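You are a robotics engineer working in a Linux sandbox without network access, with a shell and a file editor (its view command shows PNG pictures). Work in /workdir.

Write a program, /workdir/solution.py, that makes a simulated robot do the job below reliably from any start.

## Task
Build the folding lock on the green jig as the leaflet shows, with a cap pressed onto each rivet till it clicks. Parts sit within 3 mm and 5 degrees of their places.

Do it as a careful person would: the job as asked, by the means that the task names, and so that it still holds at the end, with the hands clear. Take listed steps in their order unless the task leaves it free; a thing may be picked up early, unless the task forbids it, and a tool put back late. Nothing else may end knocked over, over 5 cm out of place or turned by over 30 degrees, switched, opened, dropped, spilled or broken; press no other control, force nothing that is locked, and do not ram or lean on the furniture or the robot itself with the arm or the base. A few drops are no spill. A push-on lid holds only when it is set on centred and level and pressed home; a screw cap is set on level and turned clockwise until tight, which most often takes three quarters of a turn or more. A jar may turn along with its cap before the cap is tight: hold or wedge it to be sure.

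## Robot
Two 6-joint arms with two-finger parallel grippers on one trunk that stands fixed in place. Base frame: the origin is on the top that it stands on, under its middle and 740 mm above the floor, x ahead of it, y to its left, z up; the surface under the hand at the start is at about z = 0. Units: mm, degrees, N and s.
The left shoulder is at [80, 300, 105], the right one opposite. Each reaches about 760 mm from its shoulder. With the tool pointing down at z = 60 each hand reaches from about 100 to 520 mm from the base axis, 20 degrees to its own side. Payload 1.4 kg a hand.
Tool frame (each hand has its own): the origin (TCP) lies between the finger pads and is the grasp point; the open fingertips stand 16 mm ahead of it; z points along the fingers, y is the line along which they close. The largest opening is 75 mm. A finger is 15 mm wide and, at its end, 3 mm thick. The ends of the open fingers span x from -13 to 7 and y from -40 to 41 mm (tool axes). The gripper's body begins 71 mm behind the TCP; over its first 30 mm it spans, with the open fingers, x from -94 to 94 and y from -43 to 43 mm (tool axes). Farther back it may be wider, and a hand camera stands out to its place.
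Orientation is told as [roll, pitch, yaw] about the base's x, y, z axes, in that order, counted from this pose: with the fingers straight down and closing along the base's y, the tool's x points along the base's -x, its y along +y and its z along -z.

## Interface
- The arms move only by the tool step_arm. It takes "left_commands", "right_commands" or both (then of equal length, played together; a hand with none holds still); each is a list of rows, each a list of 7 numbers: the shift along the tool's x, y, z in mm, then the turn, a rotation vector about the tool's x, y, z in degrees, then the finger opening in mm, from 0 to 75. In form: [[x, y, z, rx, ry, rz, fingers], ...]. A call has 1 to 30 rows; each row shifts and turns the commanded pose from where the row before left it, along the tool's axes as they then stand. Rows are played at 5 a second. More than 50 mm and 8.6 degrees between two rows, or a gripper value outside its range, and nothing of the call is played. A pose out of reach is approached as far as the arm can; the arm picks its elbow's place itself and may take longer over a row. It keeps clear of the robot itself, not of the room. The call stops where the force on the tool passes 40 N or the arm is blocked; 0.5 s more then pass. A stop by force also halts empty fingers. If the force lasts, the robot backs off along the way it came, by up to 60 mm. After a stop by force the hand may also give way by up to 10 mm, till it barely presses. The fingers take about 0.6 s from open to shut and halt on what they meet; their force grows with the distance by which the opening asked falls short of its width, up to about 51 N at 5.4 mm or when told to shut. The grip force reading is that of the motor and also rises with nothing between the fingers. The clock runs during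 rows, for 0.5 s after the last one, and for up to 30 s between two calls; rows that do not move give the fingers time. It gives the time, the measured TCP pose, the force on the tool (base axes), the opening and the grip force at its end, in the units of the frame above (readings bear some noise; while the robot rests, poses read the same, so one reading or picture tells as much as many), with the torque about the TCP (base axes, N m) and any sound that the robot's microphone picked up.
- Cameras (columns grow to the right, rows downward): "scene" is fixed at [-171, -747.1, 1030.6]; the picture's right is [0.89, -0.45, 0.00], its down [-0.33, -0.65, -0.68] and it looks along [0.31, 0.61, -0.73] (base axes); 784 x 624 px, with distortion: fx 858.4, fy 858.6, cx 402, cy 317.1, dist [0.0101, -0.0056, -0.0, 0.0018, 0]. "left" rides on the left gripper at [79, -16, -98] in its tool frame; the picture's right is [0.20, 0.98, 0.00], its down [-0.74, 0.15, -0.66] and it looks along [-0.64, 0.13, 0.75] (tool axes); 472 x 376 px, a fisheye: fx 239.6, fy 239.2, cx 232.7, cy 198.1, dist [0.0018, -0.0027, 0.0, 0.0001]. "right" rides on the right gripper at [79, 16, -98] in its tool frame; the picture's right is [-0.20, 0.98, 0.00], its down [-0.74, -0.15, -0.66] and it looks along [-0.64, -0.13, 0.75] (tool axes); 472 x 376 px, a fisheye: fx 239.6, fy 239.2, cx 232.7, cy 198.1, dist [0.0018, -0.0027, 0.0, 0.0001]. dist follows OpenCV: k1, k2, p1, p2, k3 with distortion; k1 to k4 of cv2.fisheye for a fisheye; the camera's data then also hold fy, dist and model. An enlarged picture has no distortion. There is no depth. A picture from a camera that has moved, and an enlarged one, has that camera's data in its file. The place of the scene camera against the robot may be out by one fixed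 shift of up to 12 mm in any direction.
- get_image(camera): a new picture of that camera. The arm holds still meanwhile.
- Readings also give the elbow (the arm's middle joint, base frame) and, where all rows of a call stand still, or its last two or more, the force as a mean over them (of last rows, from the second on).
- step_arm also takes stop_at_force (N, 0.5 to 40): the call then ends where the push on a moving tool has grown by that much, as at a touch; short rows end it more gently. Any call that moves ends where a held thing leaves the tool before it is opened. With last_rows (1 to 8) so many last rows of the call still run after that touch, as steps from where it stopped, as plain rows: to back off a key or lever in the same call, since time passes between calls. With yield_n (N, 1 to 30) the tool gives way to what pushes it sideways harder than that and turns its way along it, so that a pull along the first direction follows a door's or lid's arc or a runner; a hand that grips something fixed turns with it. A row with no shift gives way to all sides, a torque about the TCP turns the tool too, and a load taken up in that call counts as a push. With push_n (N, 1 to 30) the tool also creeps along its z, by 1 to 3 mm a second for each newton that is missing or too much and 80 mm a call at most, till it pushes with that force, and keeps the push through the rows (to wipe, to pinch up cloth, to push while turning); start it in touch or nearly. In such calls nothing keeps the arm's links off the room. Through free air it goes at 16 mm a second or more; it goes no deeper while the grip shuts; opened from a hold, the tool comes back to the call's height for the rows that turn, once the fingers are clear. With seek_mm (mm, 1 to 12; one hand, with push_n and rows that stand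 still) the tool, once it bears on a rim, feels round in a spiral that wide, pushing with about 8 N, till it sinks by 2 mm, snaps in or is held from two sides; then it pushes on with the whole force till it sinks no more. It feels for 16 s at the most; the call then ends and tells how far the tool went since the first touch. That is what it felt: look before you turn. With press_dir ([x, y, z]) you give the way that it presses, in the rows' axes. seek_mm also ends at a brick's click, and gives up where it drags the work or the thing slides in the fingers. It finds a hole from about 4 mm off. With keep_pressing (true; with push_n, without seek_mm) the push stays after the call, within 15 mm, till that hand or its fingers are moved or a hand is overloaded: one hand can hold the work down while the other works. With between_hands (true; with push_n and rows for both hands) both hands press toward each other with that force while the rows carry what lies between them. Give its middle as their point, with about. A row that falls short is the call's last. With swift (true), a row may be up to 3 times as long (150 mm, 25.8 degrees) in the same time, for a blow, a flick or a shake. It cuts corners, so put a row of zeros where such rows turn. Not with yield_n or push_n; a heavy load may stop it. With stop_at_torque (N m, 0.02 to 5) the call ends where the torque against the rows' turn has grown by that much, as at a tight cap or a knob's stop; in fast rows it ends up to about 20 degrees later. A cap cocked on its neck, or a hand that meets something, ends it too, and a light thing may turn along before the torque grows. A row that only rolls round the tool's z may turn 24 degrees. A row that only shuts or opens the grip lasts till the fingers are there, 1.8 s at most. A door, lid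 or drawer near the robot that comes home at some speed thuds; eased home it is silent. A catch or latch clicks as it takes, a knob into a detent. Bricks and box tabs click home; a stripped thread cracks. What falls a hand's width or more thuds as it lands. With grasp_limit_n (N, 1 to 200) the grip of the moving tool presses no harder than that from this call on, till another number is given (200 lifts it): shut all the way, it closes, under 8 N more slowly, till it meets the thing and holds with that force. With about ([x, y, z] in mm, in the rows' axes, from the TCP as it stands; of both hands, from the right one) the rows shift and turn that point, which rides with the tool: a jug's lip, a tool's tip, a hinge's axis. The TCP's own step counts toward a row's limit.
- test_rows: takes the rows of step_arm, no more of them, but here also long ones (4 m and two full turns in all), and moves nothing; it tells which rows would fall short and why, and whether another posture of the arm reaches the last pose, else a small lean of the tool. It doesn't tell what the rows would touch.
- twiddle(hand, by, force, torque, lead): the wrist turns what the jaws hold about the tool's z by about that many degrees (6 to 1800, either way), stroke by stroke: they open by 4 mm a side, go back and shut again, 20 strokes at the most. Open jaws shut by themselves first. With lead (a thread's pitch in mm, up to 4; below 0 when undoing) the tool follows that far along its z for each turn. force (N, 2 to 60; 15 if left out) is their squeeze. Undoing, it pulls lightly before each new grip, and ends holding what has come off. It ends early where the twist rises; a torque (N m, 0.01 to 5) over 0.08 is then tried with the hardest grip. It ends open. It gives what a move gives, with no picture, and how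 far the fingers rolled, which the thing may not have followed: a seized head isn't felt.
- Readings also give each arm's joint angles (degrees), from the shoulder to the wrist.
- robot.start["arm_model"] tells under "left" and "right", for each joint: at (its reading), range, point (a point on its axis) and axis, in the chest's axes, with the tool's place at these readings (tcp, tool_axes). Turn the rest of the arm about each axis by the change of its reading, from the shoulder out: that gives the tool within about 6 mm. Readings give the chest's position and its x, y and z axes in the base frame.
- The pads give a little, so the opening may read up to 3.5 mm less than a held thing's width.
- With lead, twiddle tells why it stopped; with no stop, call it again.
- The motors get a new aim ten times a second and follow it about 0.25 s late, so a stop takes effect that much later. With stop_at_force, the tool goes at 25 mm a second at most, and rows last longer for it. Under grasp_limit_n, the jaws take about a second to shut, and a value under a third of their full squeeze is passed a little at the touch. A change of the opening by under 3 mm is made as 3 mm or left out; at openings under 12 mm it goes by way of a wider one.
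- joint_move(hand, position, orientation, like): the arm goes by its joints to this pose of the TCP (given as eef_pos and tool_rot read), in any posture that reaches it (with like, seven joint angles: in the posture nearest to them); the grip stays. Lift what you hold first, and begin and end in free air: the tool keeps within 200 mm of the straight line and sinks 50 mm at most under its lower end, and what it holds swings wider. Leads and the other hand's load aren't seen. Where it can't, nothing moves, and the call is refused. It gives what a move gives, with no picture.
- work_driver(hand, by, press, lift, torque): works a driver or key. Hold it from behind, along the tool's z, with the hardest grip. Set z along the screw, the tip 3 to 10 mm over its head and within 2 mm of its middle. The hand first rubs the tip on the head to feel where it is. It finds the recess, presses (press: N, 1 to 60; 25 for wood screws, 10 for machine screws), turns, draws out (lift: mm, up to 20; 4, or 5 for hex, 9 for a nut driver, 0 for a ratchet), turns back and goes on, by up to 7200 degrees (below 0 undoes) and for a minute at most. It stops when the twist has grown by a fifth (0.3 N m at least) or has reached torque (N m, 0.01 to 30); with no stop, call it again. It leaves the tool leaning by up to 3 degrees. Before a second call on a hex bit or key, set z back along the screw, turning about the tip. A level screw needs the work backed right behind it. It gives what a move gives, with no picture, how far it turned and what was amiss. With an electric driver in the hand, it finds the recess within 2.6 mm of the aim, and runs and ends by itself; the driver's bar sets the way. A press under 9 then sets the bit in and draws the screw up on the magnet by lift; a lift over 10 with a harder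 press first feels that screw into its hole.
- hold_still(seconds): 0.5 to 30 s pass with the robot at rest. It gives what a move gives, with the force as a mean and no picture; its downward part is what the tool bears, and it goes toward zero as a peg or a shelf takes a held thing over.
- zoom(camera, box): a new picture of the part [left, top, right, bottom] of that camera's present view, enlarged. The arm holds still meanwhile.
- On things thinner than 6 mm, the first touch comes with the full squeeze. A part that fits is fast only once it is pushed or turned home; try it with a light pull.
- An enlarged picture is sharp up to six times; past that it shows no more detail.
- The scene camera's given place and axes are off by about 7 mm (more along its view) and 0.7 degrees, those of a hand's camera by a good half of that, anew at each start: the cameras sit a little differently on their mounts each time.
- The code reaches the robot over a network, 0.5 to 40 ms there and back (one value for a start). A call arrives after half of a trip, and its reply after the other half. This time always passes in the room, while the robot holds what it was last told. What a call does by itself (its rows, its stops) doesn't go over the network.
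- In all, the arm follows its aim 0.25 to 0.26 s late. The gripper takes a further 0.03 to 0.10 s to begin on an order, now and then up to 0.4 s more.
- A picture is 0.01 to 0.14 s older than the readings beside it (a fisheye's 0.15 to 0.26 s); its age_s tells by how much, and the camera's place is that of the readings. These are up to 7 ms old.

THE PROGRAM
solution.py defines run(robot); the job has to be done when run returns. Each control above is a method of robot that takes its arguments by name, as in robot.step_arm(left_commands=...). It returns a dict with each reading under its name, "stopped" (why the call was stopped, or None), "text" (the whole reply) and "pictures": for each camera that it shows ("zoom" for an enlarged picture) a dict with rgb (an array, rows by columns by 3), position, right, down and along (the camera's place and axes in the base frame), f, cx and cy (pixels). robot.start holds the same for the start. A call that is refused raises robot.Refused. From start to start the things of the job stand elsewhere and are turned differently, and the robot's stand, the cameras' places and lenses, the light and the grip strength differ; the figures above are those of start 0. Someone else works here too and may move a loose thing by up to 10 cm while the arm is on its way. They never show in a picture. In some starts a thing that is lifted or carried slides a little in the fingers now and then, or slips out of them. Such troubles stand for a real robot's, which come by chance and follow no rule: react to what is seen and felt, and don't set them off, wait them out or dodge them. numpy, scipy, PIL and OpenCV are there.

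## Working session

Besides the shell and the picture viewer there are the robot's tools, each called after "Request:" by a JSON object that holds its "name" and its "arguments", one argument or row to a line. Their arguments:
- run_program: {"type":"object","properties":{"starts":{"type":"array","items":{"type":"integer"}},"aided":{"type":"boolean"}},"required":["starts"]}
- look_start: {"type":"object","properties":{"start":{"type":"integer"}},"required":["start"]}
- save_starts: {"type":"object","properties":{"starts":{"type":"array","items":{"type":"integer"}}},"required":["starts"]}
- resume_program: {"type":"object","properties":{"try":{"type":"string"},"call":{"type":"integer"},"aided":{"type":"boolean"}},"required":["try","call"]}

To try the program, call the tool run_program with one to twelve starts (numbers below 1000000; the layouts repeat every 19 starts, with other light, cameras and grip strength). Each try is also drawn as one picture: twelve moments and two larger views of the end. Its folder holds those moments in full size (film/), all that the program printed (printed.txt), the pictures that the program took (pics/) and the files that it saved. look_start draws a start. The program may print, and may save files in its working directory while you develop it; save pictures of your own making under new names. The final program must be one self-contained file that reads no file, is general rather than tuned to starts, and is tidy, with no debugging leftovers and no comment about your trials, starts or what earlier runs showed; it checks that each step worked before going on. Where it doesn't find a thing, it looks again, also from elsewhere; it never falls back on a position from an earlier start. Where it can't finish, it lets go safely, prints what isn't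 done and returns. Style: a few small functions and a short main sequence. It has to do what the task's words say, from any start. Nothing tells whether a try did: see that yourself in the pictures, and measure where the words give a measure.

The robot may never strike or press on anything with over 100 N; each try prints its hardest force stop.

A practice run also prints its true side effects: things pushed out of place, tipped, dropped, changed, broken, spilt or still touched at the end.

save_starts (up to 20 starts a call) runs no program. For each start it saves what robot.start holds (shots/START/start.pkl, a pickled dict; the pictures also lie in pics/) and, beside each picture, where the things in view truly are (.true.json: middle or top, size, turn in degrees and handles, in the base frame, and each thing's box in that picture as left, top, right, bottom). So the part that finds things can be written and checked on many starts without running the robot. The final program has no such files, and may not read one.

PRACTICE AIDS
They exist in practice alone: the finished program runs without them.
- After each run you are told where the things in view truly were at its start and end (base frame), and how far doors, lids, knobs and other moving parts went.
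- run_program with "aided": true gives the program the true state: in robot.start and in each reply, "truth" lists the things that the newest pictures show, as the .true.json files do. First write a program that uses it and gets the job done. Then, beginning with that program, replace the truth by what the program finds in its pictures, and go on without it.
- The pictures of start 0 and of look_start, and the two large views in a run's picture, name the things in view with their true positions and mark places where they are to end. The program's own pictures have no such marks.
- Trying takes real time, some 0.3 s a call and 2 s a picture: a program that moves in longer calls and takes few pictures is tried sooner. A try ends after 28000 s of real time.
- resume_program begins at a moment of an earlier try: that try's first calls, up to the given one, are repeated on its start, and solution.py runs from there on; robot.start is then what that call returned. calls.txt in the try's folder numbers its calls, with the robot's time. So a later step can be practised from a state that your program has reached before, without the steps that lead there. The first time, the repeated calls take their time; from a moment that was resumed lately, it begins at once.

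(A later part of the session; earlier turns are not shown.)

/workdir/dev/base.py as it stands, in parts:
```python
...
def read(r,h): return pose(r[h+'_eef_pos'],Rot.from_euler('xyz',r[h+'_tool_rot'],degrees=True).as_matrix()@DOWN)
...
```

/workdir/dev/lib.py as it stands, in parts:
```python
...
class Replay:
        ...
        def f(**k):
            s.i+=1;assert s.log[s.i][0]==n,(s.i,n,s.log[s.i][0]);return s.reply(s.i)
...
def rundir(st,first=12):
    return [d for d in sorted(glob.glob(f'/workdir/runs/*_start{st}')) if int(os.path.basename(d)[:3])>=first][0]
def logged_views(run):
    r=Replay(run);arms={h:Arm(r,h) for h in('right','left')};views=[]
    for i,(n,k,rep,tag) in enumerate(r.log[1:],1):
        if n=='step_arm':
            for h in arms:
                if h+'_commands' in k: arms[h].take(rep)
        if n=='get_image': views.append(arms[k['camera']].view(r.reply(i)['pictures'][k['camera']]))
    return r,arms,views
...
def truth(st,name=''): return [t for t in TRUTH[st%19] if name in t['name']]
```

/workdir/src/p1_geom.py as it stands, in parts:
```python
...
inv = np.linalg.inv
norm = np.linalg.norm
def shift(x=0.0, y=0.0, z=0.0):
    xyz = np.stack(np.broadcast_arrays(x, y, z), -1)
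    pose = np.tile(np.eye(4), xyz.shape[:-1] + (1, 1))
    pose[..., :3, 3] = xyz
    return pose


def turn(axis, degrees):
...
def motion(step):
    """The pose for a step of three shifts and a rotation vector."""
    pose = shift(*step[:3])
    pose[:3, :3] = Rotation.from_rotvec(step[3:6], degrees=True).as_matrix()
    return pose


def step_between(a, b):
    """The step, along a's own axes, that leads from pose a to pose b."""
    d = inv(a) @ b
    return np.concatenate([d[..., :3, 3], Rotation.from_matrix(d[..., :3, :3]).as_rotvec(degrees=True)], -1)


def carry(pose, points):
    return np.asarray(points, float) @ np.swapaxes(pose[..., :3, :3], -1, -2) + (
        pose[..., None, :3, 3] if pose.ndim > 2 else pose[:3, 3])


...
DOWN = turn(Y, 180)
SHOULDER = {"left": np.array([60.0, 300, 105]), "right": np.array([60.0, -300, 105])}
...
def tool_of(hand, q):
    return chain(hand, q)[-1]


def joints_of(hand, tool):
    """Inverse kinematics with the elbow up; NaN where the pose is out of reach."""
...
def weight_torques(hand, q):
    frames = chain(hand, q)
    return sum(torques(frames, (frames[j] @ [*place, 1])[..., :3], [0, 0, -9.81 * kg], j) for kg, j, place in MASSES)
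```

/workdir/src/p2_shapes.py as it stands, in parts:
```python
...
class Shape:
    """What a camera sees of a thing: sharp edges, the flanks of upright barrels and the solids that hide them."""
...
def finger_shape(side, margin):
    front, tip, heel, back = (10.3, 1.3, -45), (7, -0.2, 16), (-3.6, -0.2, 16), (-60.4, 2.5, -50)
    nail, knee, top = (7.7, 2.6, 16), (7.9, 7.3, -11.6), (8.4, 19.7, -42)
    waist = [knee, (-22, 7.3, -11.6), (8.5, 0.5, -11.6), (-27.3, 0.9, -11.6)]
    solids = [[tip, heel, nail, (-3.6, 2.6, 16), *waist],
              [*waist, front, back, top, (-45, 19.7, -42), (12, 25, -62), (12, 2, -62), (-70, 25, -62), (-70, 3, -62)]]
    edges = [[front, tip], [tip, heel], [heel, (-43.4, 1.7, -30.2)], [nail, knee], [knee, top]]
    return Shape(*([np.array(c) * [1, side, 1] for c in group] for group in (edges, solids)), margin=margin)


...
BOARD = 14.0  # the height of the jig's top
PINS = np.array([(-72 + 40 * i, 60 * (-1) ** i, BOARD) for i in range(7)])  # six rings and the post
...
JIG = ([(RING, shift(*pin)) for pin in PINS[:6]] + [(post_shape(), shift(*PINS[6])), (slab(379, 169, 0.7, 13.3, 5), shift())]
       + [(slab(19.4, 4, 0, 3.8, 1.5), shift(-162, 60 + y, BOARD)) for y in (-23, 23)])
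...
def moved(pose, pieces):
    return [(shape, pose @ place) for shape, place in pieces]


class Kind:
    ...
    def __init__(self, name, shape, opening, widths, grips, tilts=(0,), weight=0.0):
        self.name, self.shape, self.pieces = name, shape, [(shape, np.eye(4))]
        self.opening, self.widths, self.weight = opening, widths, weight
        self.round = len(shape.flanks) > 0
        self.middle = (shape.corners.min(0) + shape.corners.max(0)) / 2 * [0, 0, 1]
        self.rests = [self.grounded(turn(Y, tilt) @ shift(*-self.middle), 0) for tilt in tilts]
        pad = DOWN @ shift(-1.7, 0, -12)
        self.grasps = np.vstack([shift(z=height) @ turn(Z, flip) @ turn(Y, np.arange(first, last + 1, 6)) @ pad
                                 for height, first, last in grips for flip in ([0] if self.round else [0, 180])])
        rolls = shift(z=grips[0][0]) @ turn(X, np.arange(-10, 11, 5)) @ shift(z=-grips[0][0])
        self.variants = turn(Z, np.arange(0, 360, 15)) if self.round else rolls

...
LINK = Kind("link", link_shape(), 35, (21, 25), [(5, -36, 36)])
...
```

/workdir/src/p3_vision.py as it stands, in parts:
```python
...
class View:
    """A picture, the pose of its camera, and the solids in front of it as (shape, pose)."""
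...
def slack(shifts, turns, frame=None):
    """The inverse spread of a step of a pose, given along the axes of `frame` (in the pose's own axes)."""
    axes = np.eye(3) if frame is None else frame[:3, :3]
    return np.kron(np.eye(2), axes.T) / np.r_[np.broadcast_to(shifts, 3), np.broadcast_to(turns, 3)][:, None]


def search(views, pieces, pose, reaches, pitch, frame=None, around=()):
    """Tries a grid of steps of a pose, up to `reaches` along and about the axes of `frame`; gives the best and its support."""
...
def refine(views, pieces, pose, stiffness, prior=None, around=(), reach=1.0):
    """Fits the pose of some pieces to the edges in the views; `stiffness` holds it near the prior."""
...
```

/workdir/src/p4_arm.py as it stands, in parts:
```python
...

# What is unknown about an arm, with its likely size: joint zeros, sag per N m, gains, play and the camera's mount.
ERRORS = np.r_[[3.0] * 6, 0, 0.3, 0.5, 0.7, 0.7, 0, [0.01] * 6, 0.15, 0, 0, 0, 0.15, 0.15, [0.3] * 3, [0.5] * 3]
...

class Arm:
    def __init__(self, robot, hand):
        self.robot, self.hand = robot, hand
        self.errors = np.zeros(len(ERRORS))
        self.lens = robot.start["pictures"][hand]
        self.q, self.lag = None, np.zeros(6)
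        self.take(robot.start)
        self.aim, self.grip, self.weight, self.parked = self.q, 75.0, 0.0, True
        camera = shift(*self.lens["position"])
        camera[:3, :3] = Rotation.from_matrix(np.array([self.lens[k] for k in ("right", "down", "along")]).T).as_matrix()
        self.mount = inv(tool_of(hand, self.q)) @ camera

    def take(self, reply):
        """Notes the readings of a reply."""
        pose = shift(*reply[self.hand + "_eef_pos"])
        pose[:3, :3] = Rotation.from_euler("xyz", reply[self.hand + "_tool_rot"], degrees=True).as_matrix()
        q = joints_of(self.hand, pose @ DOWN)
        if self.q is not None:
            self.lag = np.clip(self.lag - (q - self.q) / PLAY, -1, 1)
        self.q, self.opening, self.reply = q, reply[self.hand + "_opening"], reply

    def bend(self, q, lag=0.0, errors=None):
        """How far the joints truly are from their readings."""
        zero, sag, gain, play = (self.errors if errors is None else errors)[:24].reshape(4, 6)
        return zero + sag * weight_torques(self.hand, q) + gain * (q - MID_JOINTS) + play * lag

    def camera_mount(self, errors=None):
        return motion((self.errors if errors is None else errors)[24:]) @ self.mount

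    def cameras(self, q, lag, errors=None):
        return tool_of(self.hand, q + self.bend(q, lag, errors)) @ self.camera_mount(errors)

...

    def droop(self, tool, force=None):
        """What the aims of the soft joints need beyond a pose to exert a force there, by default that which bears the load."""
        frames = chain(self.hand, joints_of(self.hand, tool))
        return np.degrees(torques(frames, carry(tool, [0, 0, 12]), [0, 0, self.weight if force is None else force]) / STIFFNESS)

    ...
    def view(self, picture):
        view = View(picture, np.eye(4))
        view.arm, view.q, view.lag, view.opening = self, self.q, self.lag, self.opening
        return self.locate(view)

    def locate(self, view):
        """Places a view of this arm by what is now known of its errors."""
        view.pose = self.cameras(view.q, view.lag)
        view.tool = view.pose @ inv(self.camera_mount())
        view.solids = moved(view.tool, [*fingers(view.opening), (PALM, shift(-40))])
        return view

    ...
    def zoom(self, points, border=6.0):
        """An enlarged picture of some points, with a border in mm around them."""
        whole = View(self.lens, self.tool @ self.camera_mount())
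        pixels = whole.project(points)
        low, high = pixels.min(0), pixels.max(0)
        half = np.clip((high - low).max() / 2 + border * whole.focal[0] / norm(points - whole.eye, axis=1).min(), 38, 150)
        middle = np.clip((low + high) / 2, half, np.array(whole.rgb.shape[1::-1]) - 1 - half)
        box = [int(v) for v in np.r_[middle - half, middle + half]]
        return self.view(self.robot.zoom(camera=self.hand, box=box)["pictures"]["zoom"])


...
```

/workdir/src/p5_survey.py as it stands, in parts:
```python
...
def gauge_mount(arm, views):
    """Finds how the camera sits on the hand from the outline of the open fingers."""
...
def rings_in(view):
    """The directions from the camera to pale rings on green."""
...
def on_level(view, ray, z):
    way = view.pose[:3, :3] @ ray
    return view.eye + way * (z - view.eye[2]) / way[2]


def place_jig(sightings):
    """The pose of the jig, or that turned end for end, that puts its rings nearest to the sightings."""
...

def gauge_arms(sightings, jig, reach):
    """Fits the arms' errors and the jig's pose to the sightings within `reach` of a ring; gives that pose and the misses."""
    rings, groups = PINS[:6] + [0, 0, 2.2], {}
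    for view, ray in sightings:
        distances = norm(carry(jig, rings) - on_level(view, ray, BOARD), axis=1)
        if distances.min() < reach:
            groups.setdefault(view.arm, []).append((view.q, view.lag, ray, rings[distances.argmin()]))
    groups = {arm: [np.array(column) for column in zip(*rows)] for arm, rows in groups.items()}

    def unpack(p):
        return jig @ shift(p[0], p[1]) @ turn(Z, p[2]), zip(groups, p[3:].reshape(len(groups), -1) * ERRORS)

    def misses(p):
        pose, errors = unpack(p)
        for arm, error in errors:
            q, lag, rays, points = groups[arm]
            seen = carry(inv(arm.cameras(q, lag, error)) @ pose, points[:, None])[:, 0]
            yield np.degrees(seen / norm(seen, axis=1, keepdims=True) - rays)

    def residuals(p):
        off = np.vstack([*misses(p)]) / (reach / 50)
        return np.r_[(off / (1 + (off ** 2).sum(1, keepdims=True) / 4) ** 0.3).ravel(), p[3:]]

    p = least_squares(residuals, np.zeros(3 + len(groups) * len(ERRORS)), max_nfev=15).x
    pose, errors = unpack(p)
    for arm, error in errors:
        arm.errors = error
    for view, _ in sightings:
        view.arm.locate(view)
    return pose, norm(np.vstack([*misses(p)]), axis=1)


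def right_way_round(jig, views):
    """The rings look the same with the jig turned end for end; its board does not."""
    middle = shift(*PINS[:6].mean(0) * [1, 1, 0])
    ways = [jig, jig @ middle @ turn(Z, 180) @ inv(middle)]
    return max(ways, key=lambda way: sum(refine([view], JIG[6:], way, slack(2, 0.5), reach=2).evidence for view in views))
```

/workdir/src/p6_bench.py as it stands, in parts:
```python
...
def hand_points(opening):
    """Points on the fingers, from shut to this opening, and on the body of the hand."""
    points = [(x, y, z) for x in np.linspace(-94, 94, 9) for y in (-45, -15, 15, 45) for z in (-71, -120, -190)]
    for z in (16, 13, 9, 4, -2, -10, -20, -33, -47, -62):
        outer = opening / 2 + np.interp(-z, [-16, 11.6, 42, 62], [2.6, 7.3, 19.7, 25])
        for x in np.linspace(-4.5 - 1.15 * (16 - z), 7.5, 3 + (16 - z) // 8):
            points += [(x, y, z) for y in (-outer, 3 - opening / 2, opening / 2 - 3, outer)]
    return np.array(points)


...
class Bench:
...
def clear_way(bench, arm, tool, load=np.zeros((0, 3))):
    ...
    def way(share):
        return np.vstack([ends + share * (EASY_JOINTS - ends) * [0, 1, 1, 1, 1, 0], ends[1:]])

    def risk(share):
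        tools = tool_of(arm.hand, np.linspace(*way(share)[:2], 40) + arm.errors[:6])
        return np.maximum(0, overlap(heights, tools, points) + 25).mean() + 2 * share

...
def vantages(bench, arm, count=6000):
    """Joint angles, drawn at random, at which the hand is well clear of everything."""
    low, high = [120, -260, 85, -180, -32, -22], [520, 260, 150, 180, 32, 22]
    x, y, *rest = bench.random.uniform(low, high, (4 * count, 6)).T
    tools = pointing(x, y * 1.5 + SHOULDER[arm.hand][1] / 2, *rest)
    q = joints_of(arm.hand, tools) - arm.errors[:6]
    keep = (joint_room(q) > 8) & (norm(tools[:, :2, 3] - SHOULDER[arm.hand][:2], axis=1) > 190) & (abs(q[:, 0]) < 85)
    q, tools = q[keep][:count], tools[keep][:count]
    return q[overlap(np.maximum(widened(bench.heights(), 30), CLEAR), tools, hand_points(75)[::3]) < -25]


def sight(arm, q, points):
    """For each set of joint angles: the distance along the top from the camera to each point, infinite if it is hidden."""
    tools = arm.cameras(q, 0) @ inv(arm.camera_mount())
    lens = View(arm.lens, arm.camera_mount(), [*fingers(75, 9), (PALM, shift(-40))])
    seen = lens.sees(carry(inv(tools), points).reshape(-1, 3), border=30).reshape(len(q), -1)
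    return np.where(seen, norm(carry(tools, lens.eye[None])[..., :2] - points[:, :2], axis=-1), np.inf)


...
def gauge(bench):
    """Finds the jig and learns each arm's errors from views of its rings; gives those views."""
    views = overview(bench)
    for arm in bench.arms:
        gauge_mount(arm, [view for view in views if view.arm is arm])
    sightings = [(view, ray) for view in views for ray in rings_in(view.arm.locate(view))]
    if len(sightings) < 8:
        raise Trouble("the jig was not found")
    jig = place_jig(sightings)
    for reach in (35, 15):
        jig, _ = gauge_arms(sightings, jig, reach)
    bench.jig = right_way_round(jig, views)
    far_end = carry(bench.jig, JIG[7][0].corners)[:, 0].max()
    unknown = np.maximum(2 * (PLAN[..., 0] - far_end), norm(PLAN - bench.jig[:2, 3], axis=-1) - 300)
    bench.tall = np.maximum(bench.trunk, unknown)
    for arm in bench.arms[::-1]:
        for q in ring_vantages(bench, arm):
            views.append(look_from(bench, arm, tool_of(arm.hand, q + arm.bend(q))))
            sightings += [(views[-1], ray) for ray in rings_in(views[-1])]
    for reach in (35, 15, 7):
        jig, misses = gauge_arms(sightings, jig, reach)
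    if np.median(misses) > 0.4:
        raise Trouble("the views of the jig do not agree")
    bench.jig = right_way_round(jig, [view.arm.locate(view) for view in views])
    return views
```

```bash
cd /workdir && python - <<'E'
s=open('src/p2_shapes.py').read()
a=s.index("    front, tip, heel, back");b=s.index("    return Shape(*([np.array(c)")
s=s[:a]+'''    front, tip, heel, back = (8.5, 1.3, -46), (5.4, -0.2, 15), (-5.2, -0.2, 15), (-62.2, 2.5, -51)
    nail, knee, top = (6.1, 2.6, 15), (6.2, 7.3, -12.6), (6.6, 19.7, -43)
    waist = [knee, (-23.7, 7.3, -12.6), (6.8, 0.5, -12.6), (-29, 0.9, -12.6)]
    solids = [[tip, heel, nail, (-5.2, 2.6, 15), *waist],
              [*waist, front, back, top, (-47, 19.7, -43), (10, 25, -63), (10, 2, -63), (-72, 25, -63), (-72, 3, -63)]]
    edges = [[front, tip], [tip, heel], [heel, (-45.2, 1.7, -31.2)], [nail, knee], [knee, top]]
'''+s[b:]
s=s.replace("pad = DOWN @ shift(-1.7, 0, -12)","pad = DOWN @ shift(z=-12)")
open('src/p2_shapes.py','w').write(s)

s=open('src/p4_arm.py').read()
a=s.index("# What is unknown");b=s.index("class Arm:")
s=s[:a]+'''# What an arm's readings miss, by rows: the joints' zeros, their sag per N m, the seat of its base and that of its camera.
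USUAL_ERRORS = np.array([[0] * 6, [0, 0.05, 0.08, 0.5, 0.5, 0], [0, 0, -3.5, 0, -0.9, 0], [0] * 6])
ERROR_SPREAD = np.array([[0.6, 1, 1.2, 3, 1.5, 4], [0, 0.05, 0.12, 0.3, 0.3, 0], [1.5, 1.5, 2, 0.3, 0.4, 0], [0.3, 0.2, 0.6, 0.4, 0.25, 0.25]])
PLAY = np.array([0.12, 0, 0, 0, 0, 0])
FRICTION = np.array([0.11, 0.24, 0.17, 0.35, 0.12, 0.17])  # degrees by which a joint stays behind its aim


'''+s[b:]
s=s.replace("self.errors = np.zeros(len(ERRORS))","self.errors = USUAL_ERRORS")
s=s.replace("self.lag = np.clip(self.lag - (q - self.q) / PLAY, -1, 1)","self.lag = np.clip(self.lag - (q - self.q), -PLAY, PLAY)")
a=s.index("    def bend(");b=s.index("    def droop(")
s=s[:a]+'''    def bend(self, q):
        return self.errors[0] + self.errors[1] * weight_torques(self.hand, q)

    @property
    def seat(self):
        return shift(*SHOULDER[self.hand]) @ motion(self.errors[2]) @ shift(*-SHOULDER[self.hand])

    @property
    def camera(self):
        return motion(self.errors[3]) @ self.mount

    def tool_at(self, q):
        """Where the tool truly is at these readings of the motors."""
        return self.seat @ tool_of(self.hand, q + self.bend(q))

    @property
    def tool(self):
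        return self.tool_at(self.q + self.lag)

    def motors_for(self, tool):
        q = joints_of(self.hand, inv(self.seat) @ tool)
        return q - self.bend(q - self.errors[0])

'''+s[b:]
s=s.replace("view.arm, view.q, view.lag, view.opening = self, self.q, self.lag, self.opening","view.arm, view.q, view.opening = self, self.q + self.lag, self.opening")
s=s.replace('''        view.pose = self.cameras(view.q, view.lag)
        view.tool = view.pose @ inv(self.camera_mount())
''','''        view.tool = self.tool_at(view.q)
        view.pose = view.tool @ self.camera
''')
s=s.replace("self.tool @ self.camera_mount()","self.tool @ self.camera")
open('src/p4_arm.py','w').write(s)

s=open('src/p5_survey.py').read()
a=s.index("def gauge_arms(");b=s.index("def right_way_round(")
s=s[:a]+'''def gauge_arms(sightings, jig, reach):
    """Fits the arms' errors and the jig's pose to the sightings within `reach` of a ring; gives that pose and the misses."""
    rings, groups = PINS[:6] + [0, 0, 2.2], {}
    for view, ray in sightings:
        distances = norm(carry(jig, rings) - on_level(view.arm.locate(view), ray, BOARD), axis=1)
        if distances.min() < reach:
            groups.setdefault(view.arm, []).append((view.q, ray, rings[distances.argmin()]))
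    groups = {arm: [np.array(column) for column in zip(*rows)] for arm, rows in groups.items()}

    def adopt(p):
        pose, misses = jig @ shift(p[0], p[1]) @ turn(Z, p[2]), []
        for (arm, (q, rays, points)), errors in zip(groups.items(), p[3:].reshape(-1, 4, 6)):
            arm.errors = USUAL_ERRORS + ERROR_SPREAD * errors
            seen = carry(inv(arm.tool_at(q) @ arm.camera) @ pose, points[:, None])[:, 0]
            misses.append(np.degrees(seen / norm(seen, axis=1, keepdims=True) - rays))
        return pose, np.vstack(misses)

    def residuals(p):
        off = adopt(p)[1] / (reach / 60)
        return np.r_[(off / (1 + (off ** 2).sum(1, keepdims=True) / 4) ** 0.3).ravel(), p[3:]]

    known = [(arm.errors - USUAL_ERRORS) / np.maximum(ERROR_SPREAD, 1e-9) for arm in groups]
    pose, misses = adopt(least_squares(residuals, np.r_[0, 0, 0, np.ravel(known)], method="lm", max_nfev=1500).x)
    return pose, norm(misses, axis=1)


'''+s[b:]
s=s.replace("refine([view], JIG[6:], way,","refine([view.arm.locate(view)], JIG[6:], way,")
open('src/p5_survey.py','w').write(s)

s=open('src/p6_bench.py').read()
s=s.replace("tools = tool_of(arm.hand, np.linspace(*way(share)[:2], 40) + arm.errors[:6])","tools = arm.tool_at(np.linspace(*way(share)[:2], 40))")
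s=s.replace("q = joints_of(arm.hand, tools) - arm.errors[:6]","q = arm.motors_for(tools)")
s=s.replace("tools = arm.cameras(q, 0) @ inv(arm.camera_mount())\n    lens = View(arm.lens, arm.camera_mount(),","tools = arm.tool_at(q)\n    lens = View(arm.lens, arm.camera,")
s=s.replace("tool_of(arm.hand, q + arm.bend(q))","arm.tool_at(q)")
s=s.replace("right_way_round(jig, [view.arm.locate(view) for view in views])","right_way_round(jig, views)")
s=s.replace("np.linspace(-4.5 - 1.15 * (16 - z), 7.5,","np.linspace(-5.2 - 1.15 * (16 - z), 6.5,")
open('src/p6_bench.py','w').write(s)
E
cat > dev/s11.py <<'E'
exec(open('dev/lib.py').read())
def gauged(run):
    r,arms,views=logged_views(run)
    for a in arms.values(): gauge_mount(a,[v for v in views if v.arm is a][:7])
    S=[(v,ray) for v in views[:14] for ray in rings_in(v.arm.locate(v))]
    jig=place_jig(S)
    for reach in(35,15): jig,m=gauge_arms(S,jig,reach)
    S+=[(v,ray) for v in views[14:34] for ray in rings_in(v.arm.locate(v))]
    for reach in(35,15,7): jig,m=gauge_arms(S,jig,reach)
    return r,arms,views,right_way_round(jig,views),S,m
if __name__=='__main__':
  for st in [20,21,22,23,25,26,32,36]:
    t=time.time();r,arms,views,jig,S,m=gauged(rundir(st,14))
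    pickle.dump(({h:(a.mount,a.errors) for h,a in arms.items()},jig),open(f'tmp/cal{st}.pkl','wb'))
    T=truth(st,'jig')[0];J=shift(*T['centre'][:2])@turn(Z,T['yaw']);W=jig@inv(J)
    print(st,len(S),len(m),'miss %.2f %.2f'%(np.median(m),m.max()),step_between(J,jig)[[0,1,5]],'%.0fs'%(time.time()-t))
    links=[(LINK.shape,shift(*l['centre'][:2],17)@turn(Z,90)) for l in truth(st,'black link')]
    c=shift(*np.mean([p[:3,3] for _,p in links],0));links=moved(inv(c),links)
    for v in views[7:11]:
        p,_=search([v],links,W@c,[8,8,6,0,0,0],1.5);f=refine([v],links,p,slack(8,2),W@c,reach=2);f=refine([v],links,f.pose,slack(8,2),W@c,reach=.7)
        print('    rack',step_between(W@c,f.pose),'%.2f'%f.match)
E
python dev/s11.py
```

```text
20 99 99 miss 0.09 0.36 [  4.94 -16.02  -0.23] 10s
    rack [ 0.71  0.49  0.94  0.41  0.15 -0.08] 0.60
    rack [ 0.26  0.58  0.78  0.56 -0.06 -0.14] 0.56
    rack [ 0.48  0.85  0.6   0.59 -0.14 -0.12] 0.56
    rack [ 0.17  0.37  0.84  0.69  0.06 -0.06] 0.62
21 115 113 miss 0.07 0.47 [-5.02  2.03  0.84] 9s
    rack [ 0.59  0.89 -0.1   0.69 -0.2   0.19] 0.63
    rack [ 0.59  0.33 -0.13  0.29  0.01 -0.01] 0.63
    rack [ 0.83  0.74 -0.35  0.31 -0.03 -0.12] 0.63
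    rack [0.85 0.66 0.08 0.63 0.02 0.02] 0.73
22 125 125 miss 0.06 0.20 [-4.51  0.13  1.09] 8s
    rack [ 0.2   0.41 -0.44  0.18  0.08 -0.  ] 0.66
    rack [ 0.54  0.33 -1.04  0.02 -0.07 -0.09] 0.64
    rack [ 0.55  0.23 -1.22  0.01 -0.03 -0.12] 0.68
    rack [ 0.02  0.32 -0.96  0.32 -0.01 -0.01] 0.64
23 118 117 miss 0.06 0.20 [ 3.25  1.24 -0.89] 8s
    rack [ 0.29 -0.58 -0.36  0.14  0.18 -0.01] 0.68
    rack [ 0.48 -0.31 -0.88  0.13 -0.08 -0.11] 0.65
    rack [ 0.66 -0.43 -1.13  0.31  0.07 -0.08] 0.70
    rack [ 0.34  0.24 -0.78  0.39  0.01 -0.02] 0.68
25 108 108 miss 0.08 0.25 [13.85 11.91 -2.4 ] 9s
    rack [-1.52  0.23  1.29  0.35  0.19  0.32] 0.57
    rack [-0.25  0.44  0.74  0.27 -0.24  0.08] 0.56
    rack [ 0.22  0.1  -0.31  0.4  -0.49 -0.27] 0.57
    rack [-1.36  0.04  0.72 -0.17  0.42  0.27] 0.62
26 106 105 miss 0.08 0.30 [ 6.69  4.69 -0.4 ] 8s
    rack [ 3.04  0.67  0.16  0.28 -0.07 -0.35] 0.70
    rack [ 3.2   0.9  -0.55  0.13 -0.31 -0.41] 0.70
    rack [ 3.12  1.24 -0.32  0.19 -0.18 -0.27] 0.66
    rack [ 2.86  1.21  0.08 -0.04 -0.06 -0.38] 0.62
32 112 110 miss 0.05 0.38 [ 9.44 -2.09  0.22] 8s
    rack [-0.02 -0.07 -0.16  0.11  0.11 -0.02] 0.72
    rack [ 0.15  0.38 -0.25  0.33 -0.23 -0.06] 0.65
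    rack [ 0.46  0.63 -0.6   0.54 -0.23 -0.12] 0.66
    rack [-0.37  0.74 -0.03  0.35  0.19 -0.03] 0.70
36 121 121 miss 0.05 0.35 [-0.41 -0.85  0.49] 8s
    rack [-0.19  0.65 -0.86  0.16 -0.04  0.03] 0.61
    rack [-0.24  0.59 -0.78  0.23  0.02  0.  ] 0.59
    rack [-0.03  0.99 -0.62  0.51  0.01 -0.1 ] 0.63
    rack [-0.09  0.28 -0.51  0.58 -0.08  0.01] 0.67
```

```bash
cd /workdir; wc -l src/*.py dev/*.py; cat src/p1_geom.py src/p2_shapes.py
```

```text
  115 src/p1_geom.py
  182 src/p2_shapes.py
  165 src/p3_vision.py
  124 src/p4_arm.py
  103 src/p5_survey.py
  167 src/p6_bench.py
   71 dev/base.py
   43 dev/dims.py
   24 dev/e1.py
   37 dev/e2.py
   36 dev/e3.py
   39 dev/e4.py
   32 dev/e4lib.py
   12 dev/e5.py
   42 dev/e6.py
   10 dev/e7.py
    7 dev/e8.py
   50 dev/lib.py
   10 dev/log.py
   27 dev/s1.py
    8 dev/s10.py
   21 dev/s11.py
   18 dev/s2.py
   15 dev/s3.py
   14 dev/s4.py
   20 dev/s5.py
   24 dev/s6.py
    8 dev/s7.py
   18 dev/s8.py
   33 dev/s9.py
   41 dev/vis0.py
 1516 total
"""Builds the folding lock on its jig. Poses are 4 x 4 matrices; units are mm, degrees and N."""
import heapq
from dataclasses import dataclass

import cv2
import numpy as np
from scipy.optimize import least_squares
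from scipy.spatial import ConvexHull
from scipy.spatial.transform import Rotation

# ---------------------------------------------------------------- poses and kinematics

X, Y, Z = 0, 1, 2
inv = np.linalg.inv
norm = np.linalg.norm


def shift(x=0.0, y=0.0, z=0.0):
    xyz = np.stack(np.broadcast_arrays(x, y, z), -1)
    pose = np.tile(np.eye(4), xyz.shape[:-1] + (1, 1))
    pose[..., :3, 3] = xyz
    return pose


def turn(axis, degrees):
    angle = np.radians(degrees)
    i, j = (axis + 1) % 3, (axis + 2) % 3
    pose = np.tile(np.eye(4), np.shape(angle) + (1, 1))
    pose[..., i, i] = pose[..., j, j] = np.cos(angle)
    pose[..., j, i], pose[..., i, j] = np.sin(angle), -np.sin(angle)
    return pose


def motion(step):
    """The pose for a step of three shifts and a rotation vector."""
    pose = shift(*step[:3])
    pose[:3, :3] = Rotation.from_rotvec(step[3:6], degrees=True).as_matrix()
    return pose


def step_between(a, b):
    """The step, along a's own axes, that leads from pose a to pose b."""
    d = inv(a) @ b
    return np.concatenate([d[..., :3, 3], Rotation.from_matrix(d[..., :3, :3]).as_rotvec(degrees=True)], -1)


def carry(pose, points):
    return np.asarray(points, float) @ np.swapaxes(pose[..., :3, :3], -1, -2) + (
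        pose[..., None, :3, 3] if pose.ndim > 2 else pose[:3, 3])


def heading(vector):
    return np.degrees(np.arctan2(vector[..., 1], vector[..., 0]))


def angle_between(a, b):
    return np.degrees(np.arccos(np.clip(np.sum(a * b, -1), -1, 1)))


DOWN = turn(Y, 180)
SHOULDER = {"left": np.array([60.0, 300, 105]), "right": np.array([60.0, -300, 105])}
JOINTS = [((0, 0, 0), Z, 0), ((20, 0, 0), Y, 0), ((0, 0, 264), Y, -90),
          ((245, 0, 60), Y, -90), ((0, 0, -74), X, 0), ((0, 0, 0), Z, 0)]
WRIST_TO_TCP = np.array([44, 0, 166.3])
LIMITS = np.array([[-148, 148], [-88, 118], [2, 175], [-88, 88], [-88, 88], [-118, 118]])
STIFFNESS = np.array([80, 80, 80, 20, 10, 10.0])  # N m per radian
MASSES = [(1.5, 1, (0, 0, 132)), (1.0, 2, (122, 0, 30)), (0.47, 3, (0, 0, -37)),
          (0.4, 4, (0, 0, 0)), (0.7, 5, (0, 0, -65))]  # kg, joint, place


def chain(hand, q):
    """The frames of the six joints and of the tool."""
    frames = [shift(*SHOULDER[hand])]
    for (offset, axis, zero), angle in zip(JOINTS, np.moveaxis(q, -1, 0)):
        frames.append(frames[-1] @ shift(*offset) @ turn(axis, angle + zero))
    return frames[1:] + [frames[-1] @ DOWN @ shift(*WRIST_TO_TCP)]


def tool_of(hand, q):
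    return chain(hand, q)[-1]


def joints_of(hand, tool):
    """Inverse kinematics with the elbow up; NaN where the pose is out of reach."""
    wrist = tool[..., :3, 3] - tool[..., :3, :3] @ WRIST_TO_TCP - SHOULDER[hand]
    swing = heading(wrist)
    m = turn(Z, -swing) @ tool @ DOWN
    pitch = np.arctan2(m[..., 0, 2], m[..., 2, 2])
    x = np.hypot(wrist[..., 0], wrist[..., 1]) - 20 + 74 * np.sin(pitch)
    z = wrist[..., 2] + 74 * np.cos(pitch)
    upper, fore, span = 264, np.hypot(245, 60), np.hypot(x, z)
    with np.errstate(invalid="ignore"):
        lift = np.arctan2(x, z) - np.arccos((upper ** 2 + span ** 2 - fore ** 2) / (2 * upper * span))
        elbow = np.arccos((span ** 2 - upper ** 2 - fore ** 2) / (2 * upper * fore)) + np.arctan2(60, 245)
    return np.degrees(np.stack([np.radians(swing), lift, elbow, pitch + np.pi - lift - elbow,
                                -np.arcsin(np.clip(m[..., 1, 2], -1, 1)), np.arctan2(m[..., 1, 0], m[..., 1, 1])], -1))


def joint_room(q):
    """Degrees left to the nearest joint limit or to the stretched elbow."""
    room = np.minimum(q - LIMITS[:, 0], LIMITS[:, 1] - q).min(-1)
    return np.nan_to_num(np.minimum(room, (q[..., 2] - 25) / 2), nan=-90)


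def torques(frames, point, force, last=5):
    """The joint torques in N m from a force at a point that rides on the joint `last`."""
    return np.stack([(j <= last) * np.sum(frames[j][..., :3, axis] * np.cross(point - frames[j][..., :3, 3], force), -1)
                     for j, (_, axis, _) in enumerate(JOINTS)], -1) / 1000


def weight_torques(hand, q):
    frames = chain(hand, q)
    return sum(torques(frames, (frames[j] @ [*place, 1])[..., :3], [0, 0, -9.81 * kg], j) for kg, j, place in MASSES)


# ---------------------------------------------------------------- shapes of the things

def circle(radius, x=0.0, y=0.0, start=0, sweep=360, count=24):
    a = np.radians(start + np.linspace(0, sweep, count + 1))
    return np.c_[x + radius * np.cos(a), y + radius * np.sin(a)]


def outline(x0, x1, half, r0, r1):
    """A closed rectangle about the x axis, with corner radii r0 at x0 and r1 at x1."""
    corners = [(r1, x1 - r1, half - r1), (r0, x0 + r0, half - r0), (r0, x0 + r0, r0 - half), (r1, x1 - r1, r1 - half)]
    line = np.vstack([circle(r, x, y, 90 * i, 90, 6) for i, (r, x, y) in enumerate(corners)])
    return np.vstack([line, line[:1]])


def at_height(line, z):
    return np.c_[line, np.full(len(line), z)]


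def prism(line, z0, z1):
    return np.vstack([at_height(line, z0), at_height(line, z1)])


def rim(radius, z, x=0.0):
    return at_height(circle(radius, x), z)


def faces(corners, margin):
    """The planes of the convex hull of some corners, moved outward by a margin."""
    return np.unique(ConvexHull(corners).equations.round(5), axis=0) - [0, 0, 0, margin]


class Shape:
    """What a camera sees of a thing: sharp edges, the flanks of upright barrels and the solids that hide them."""

    def __init__(self, edges, solids=(), barrels=(), spacing=1.0, margin=-0.15):
        points, tangents = [], []
        for line in edges:
            run = np.r_[0, np.cumsum(norm(np.diff(line, axis=0), axis=1))]
            marks = np.arange(spacing / 2, run[-1], spacing)
            before, here, after = (np.stack([np.interp(marks + d, run, c) for c in line.T], -1) for d in (-0.4, 0, 0.4))
            points.append(here)
            tangents.append((after - before) / norm(after - before, axis=1, keepdims=True))
        self.points, self.tangents = np.vstack(points), np.vstack(tangents)
        self.flanks = np.array([(r, z) for r, z0, z1 in barrels for z in np.arange(z0 + 0.5, z1, spacing)]).reshape(-1, 2)
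        self.solids, self.hulls = solids, [faces(corners, margin) for corners in solids]
        self.corners = np.vstack([*solids, self.points])
        self.spacing = spacing

    def edges(self, eye):
        """Edge points and their tangents for an eye given in the shape's own frame."""
        radius, z = np.tile(self.flanks, (2, 1)).T
        side = np.repeat([1, -1], len(self.flanks))
        a = np.radians(heading(eye)) + side * np.arccos(np.minimum(1, radius / norm(eye[:2])))
        return (np.vstack([self.points, np.c_[radius * np.cos(a), radius * np.sin(a), z]]),
                np.vstack([self.tangents, np.tile([0, 0, 1.0], (len(z), 1))]))

    def hides(self, points, eye):
        """Which points lie behind the shape, all in its own frame."""
        hidden = np.zeros(len(points), bool)
        for planes in self.hulls:
            depth = points @ planes[:, :3].T + planes[:, 3]
            fall = depth - (planes[:, :3] @ eye + planes[:, 3]) + 1e-9
            t = depth / fall
            hidden |= np.where(fall > 0, t, 0).max(1, initial=0) < np.where(fall < 0, t, 1).min(1, initial=1)
        return hidden


def lathe(profile):
    return np.vstack([rim(radius, z) for radius, z in profile])


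def rivet_shape():
    rims = [(8, 0.45), (8, 3.6), (5, 3.6), (5, 20.2), (5, 21.2), (5, 23.15), (3.4, 24.85)]
    return Shape([rim(*r) for r in rims], [lathe([(7.6, 0), *rims[:2]]), lathe(rims[2:])], [(8, 0.4, 3.6), (5, 3.6, 20)], 0.8)


def cap_shape():
    rims = [(9, 0), (9, 10.65), (7.66, 12.6)]
    return Shape([rim(*r) for r in (rims[0], rims[2], (5.9, 0))], [lathe(rims)], [(9, 0, 10.65)], 0.8)


def link_shape():
    """Along x, with the square end at +x."""
    side = outline(-75.1, 75.15, 11.9, 11.8, 5.9)
    holes = [rim(6.1, 7, x) for x in (-PITCH / 2, PITCH / 2)]
    return Shape([at_height(side, 0.4), at_height(side, 6.6), *holes], [np.vstack([prism(side, 0.4, 6.6), prism(0.95 * side, 0, 7)])], spacing=1.5)


def head_shape():
    """Along x, with the tongue at +x."""
    body, tongue = outline(-39.2, 36, 19.6, 3, 3), outline(36, 72, 12, 0.01, 11.99)
    edges = [at_height(body, 1.9), at_height(body, 26.4), at_height(tongue, 17.5), rim(6.03, 17.5, 60), rim(8.95, 30.6, -19.3)]
    return Shape(edges, [np.vstack([prism(body, 1.9, 26.4), prism(0.9 * body, 0, 28)]), prism(tongue, 10.5, 17.5)], spacing=1.5)


def post_shape():
    rims = [(11, 0), (11, 10.5), (5, 10.5), (5, 21.5), (3.4, 23.15)]
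    return Shape([rim(*r) for r in rims], [lathe(rims[:2]), lathe(rims[2:])], [(11, 0, 10.5), (5, 10.5, 21.5)])


def slab(length, width, z0, z1, spacing, margin=-0.15):
    side = outline(-length / 2, length / 2, width / 2, 1, 1)
    return Shape([at_height(side, z0), at_height(side, z1)], [prism(side, z0, z1)], spacing=spacing, margin=margin)


def finger_shape(side, margin):
    front, tip, heel, back = (8.5, 1.3, -46), (5.4, -0.2, 15), (-5.2, -0.2, 15), (-62.2, 2.5, -51)
    nail, knee, top = (6.1, 2.6, 15), (6.2, 7.3, -12.6), (6.6, 19.7, -43)
    waist = [knee, (-23.7, 7.3, -12.6), (6.8, 0.5, -12.6), (-29, 0.9, -12.6)]
    solids = [[tip, heel, nail, (-5.2, 2.6, 15), *waist],
              [*waist, front, back, top, (-47, 19.7, -43), (10, 25, -63), (10, 2, -63), (-72, 25, -63), (-72, 3, -63)]]
    edges = [[front, tip], [tip, heel], [heel, (-45.2, 1.7, -31.2)], [nail, knee], [knee, top]]
    return Shape(*([np.array(c) * [1, side, 1] for c in group] for group in (edges, solids)), margin=margin)


PITCH = np.hypot(40, 120)
BOARD = 14.0  # the height of the jig's top
PINS = np.array([(-72 + 40 * i, 60 * (-1) ** i, BOARD) for i in range(7)])  # six rings and the post
RING = Shape([rim(13, 2.7), rim(13, 0), rim(9.05, 2.7), rim(8.35, 1.9)],
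             [lathe([(13, 0), (13, 1.9)])])
JIG = ([(RING, shift(*pin)) for pin in PINS[:6]] + [(post_shape(), shift(*PINS[6])), (slab(379, 169, 0.7, 13.3, 5), shift())]
       + [(slab(19.4, 4, 0, 3.8, 1.5), shift(-162, 60 + y, BOARD)) for y in (-23, 23)])
FINGERS = {margin: [finger_shape(side, margin) for side in (-1, 1)] for margin in (-0.05, 0.8, 9)}
PALM = slab(108, 140, -140, -60, 50)


def fingers(opening, margin=0.8):
    return [(shape, shift(y=side * opening / 2)) for shape, side in zip(FINGERS[margin], (-1, 1))]


def moved(pose, pieces):
    return [(shape, pose @ place) for shape, place in pieces]


class Kind:
    """A sort of part: how it may lie, and how it is gripped, always across its y axis."""

    def __init__(self, name, shape, opening, widths, grips, tilts=(0,), weight=0.0):
        self.name, self.shape, self.pieces = name, shape, [(shape, np.eye(4))]
        self.opening, self.widths, self.weight = opening, widths, weight
        self.round = len(shape.flanks) > 0
        self.middle = (shape.corners.min(0) + shape.corners.max(0)) / 2 * [0, 0, 1]
        self.rests = [self.grounded(turn(Y, tilt) @ shift(*-self.middle), 0) for tilt in tilts]
        pad = DOWN @ shift(z=-12)
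        self.grasps = np.vstack([shift(z=height) @ turn(Z, flip) @ turn(Y, np.arange(first, last + 1, 6)) @ pad
                                 for height, first, last in grips for flip in ([0] if self.round else [0, 180])])
        rolls = shift(z=grips[0][0]) @ turn(X, np.arange(-10, 11, 5)) @ shift(z=-grips[0][0])
        self.variants = turn(Z, np.arange(0, 360, 15)) if self.round else rolls

    def grounded(self, poses, level):
        """The poses moved up or down until the part touches that level."""
        return shift(z=level - carry(poses, self.shape.corners)[..., 2].min(-1)) @ poses

    def lying(self, rest, yaws):
        """A way to lie, turned about the vertical; one yaw does for a round part on its end."""
        return turn(Z, np.array(yaws[:1] if self.round and abs(rest[2, 2]) > 0.99 else yaws)) @ rest


RIVET = Kind("rivet", rivet_shape(), 22, (6.5, 17), [(14, -102, 48), (2, 72, 252)], (0, 99))
CAP = Kind("cap", cap_shape(), 28, (15, 19), [(7, -180, 174)], (0, 90, 180))
LINK = Kind("link", link_shape(), 35, (21, 25), [(5, -36, 36)])
HEAD = Kind("lock head", head_shape(), 54, (37, 41), [(16, -36, 36)])


@dataclass(eq=False)
class Part:
    kind: Kind
    pose: np.ndarray

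    @property
    def piece(self):
        return self.kind.shape, self.pose

    @property
    def corners(self):
        return carry(self.pose, self.kind.shape.corners)

    @property
    def middle(self):
        return carry(self.pose, self.kind.middle)
```

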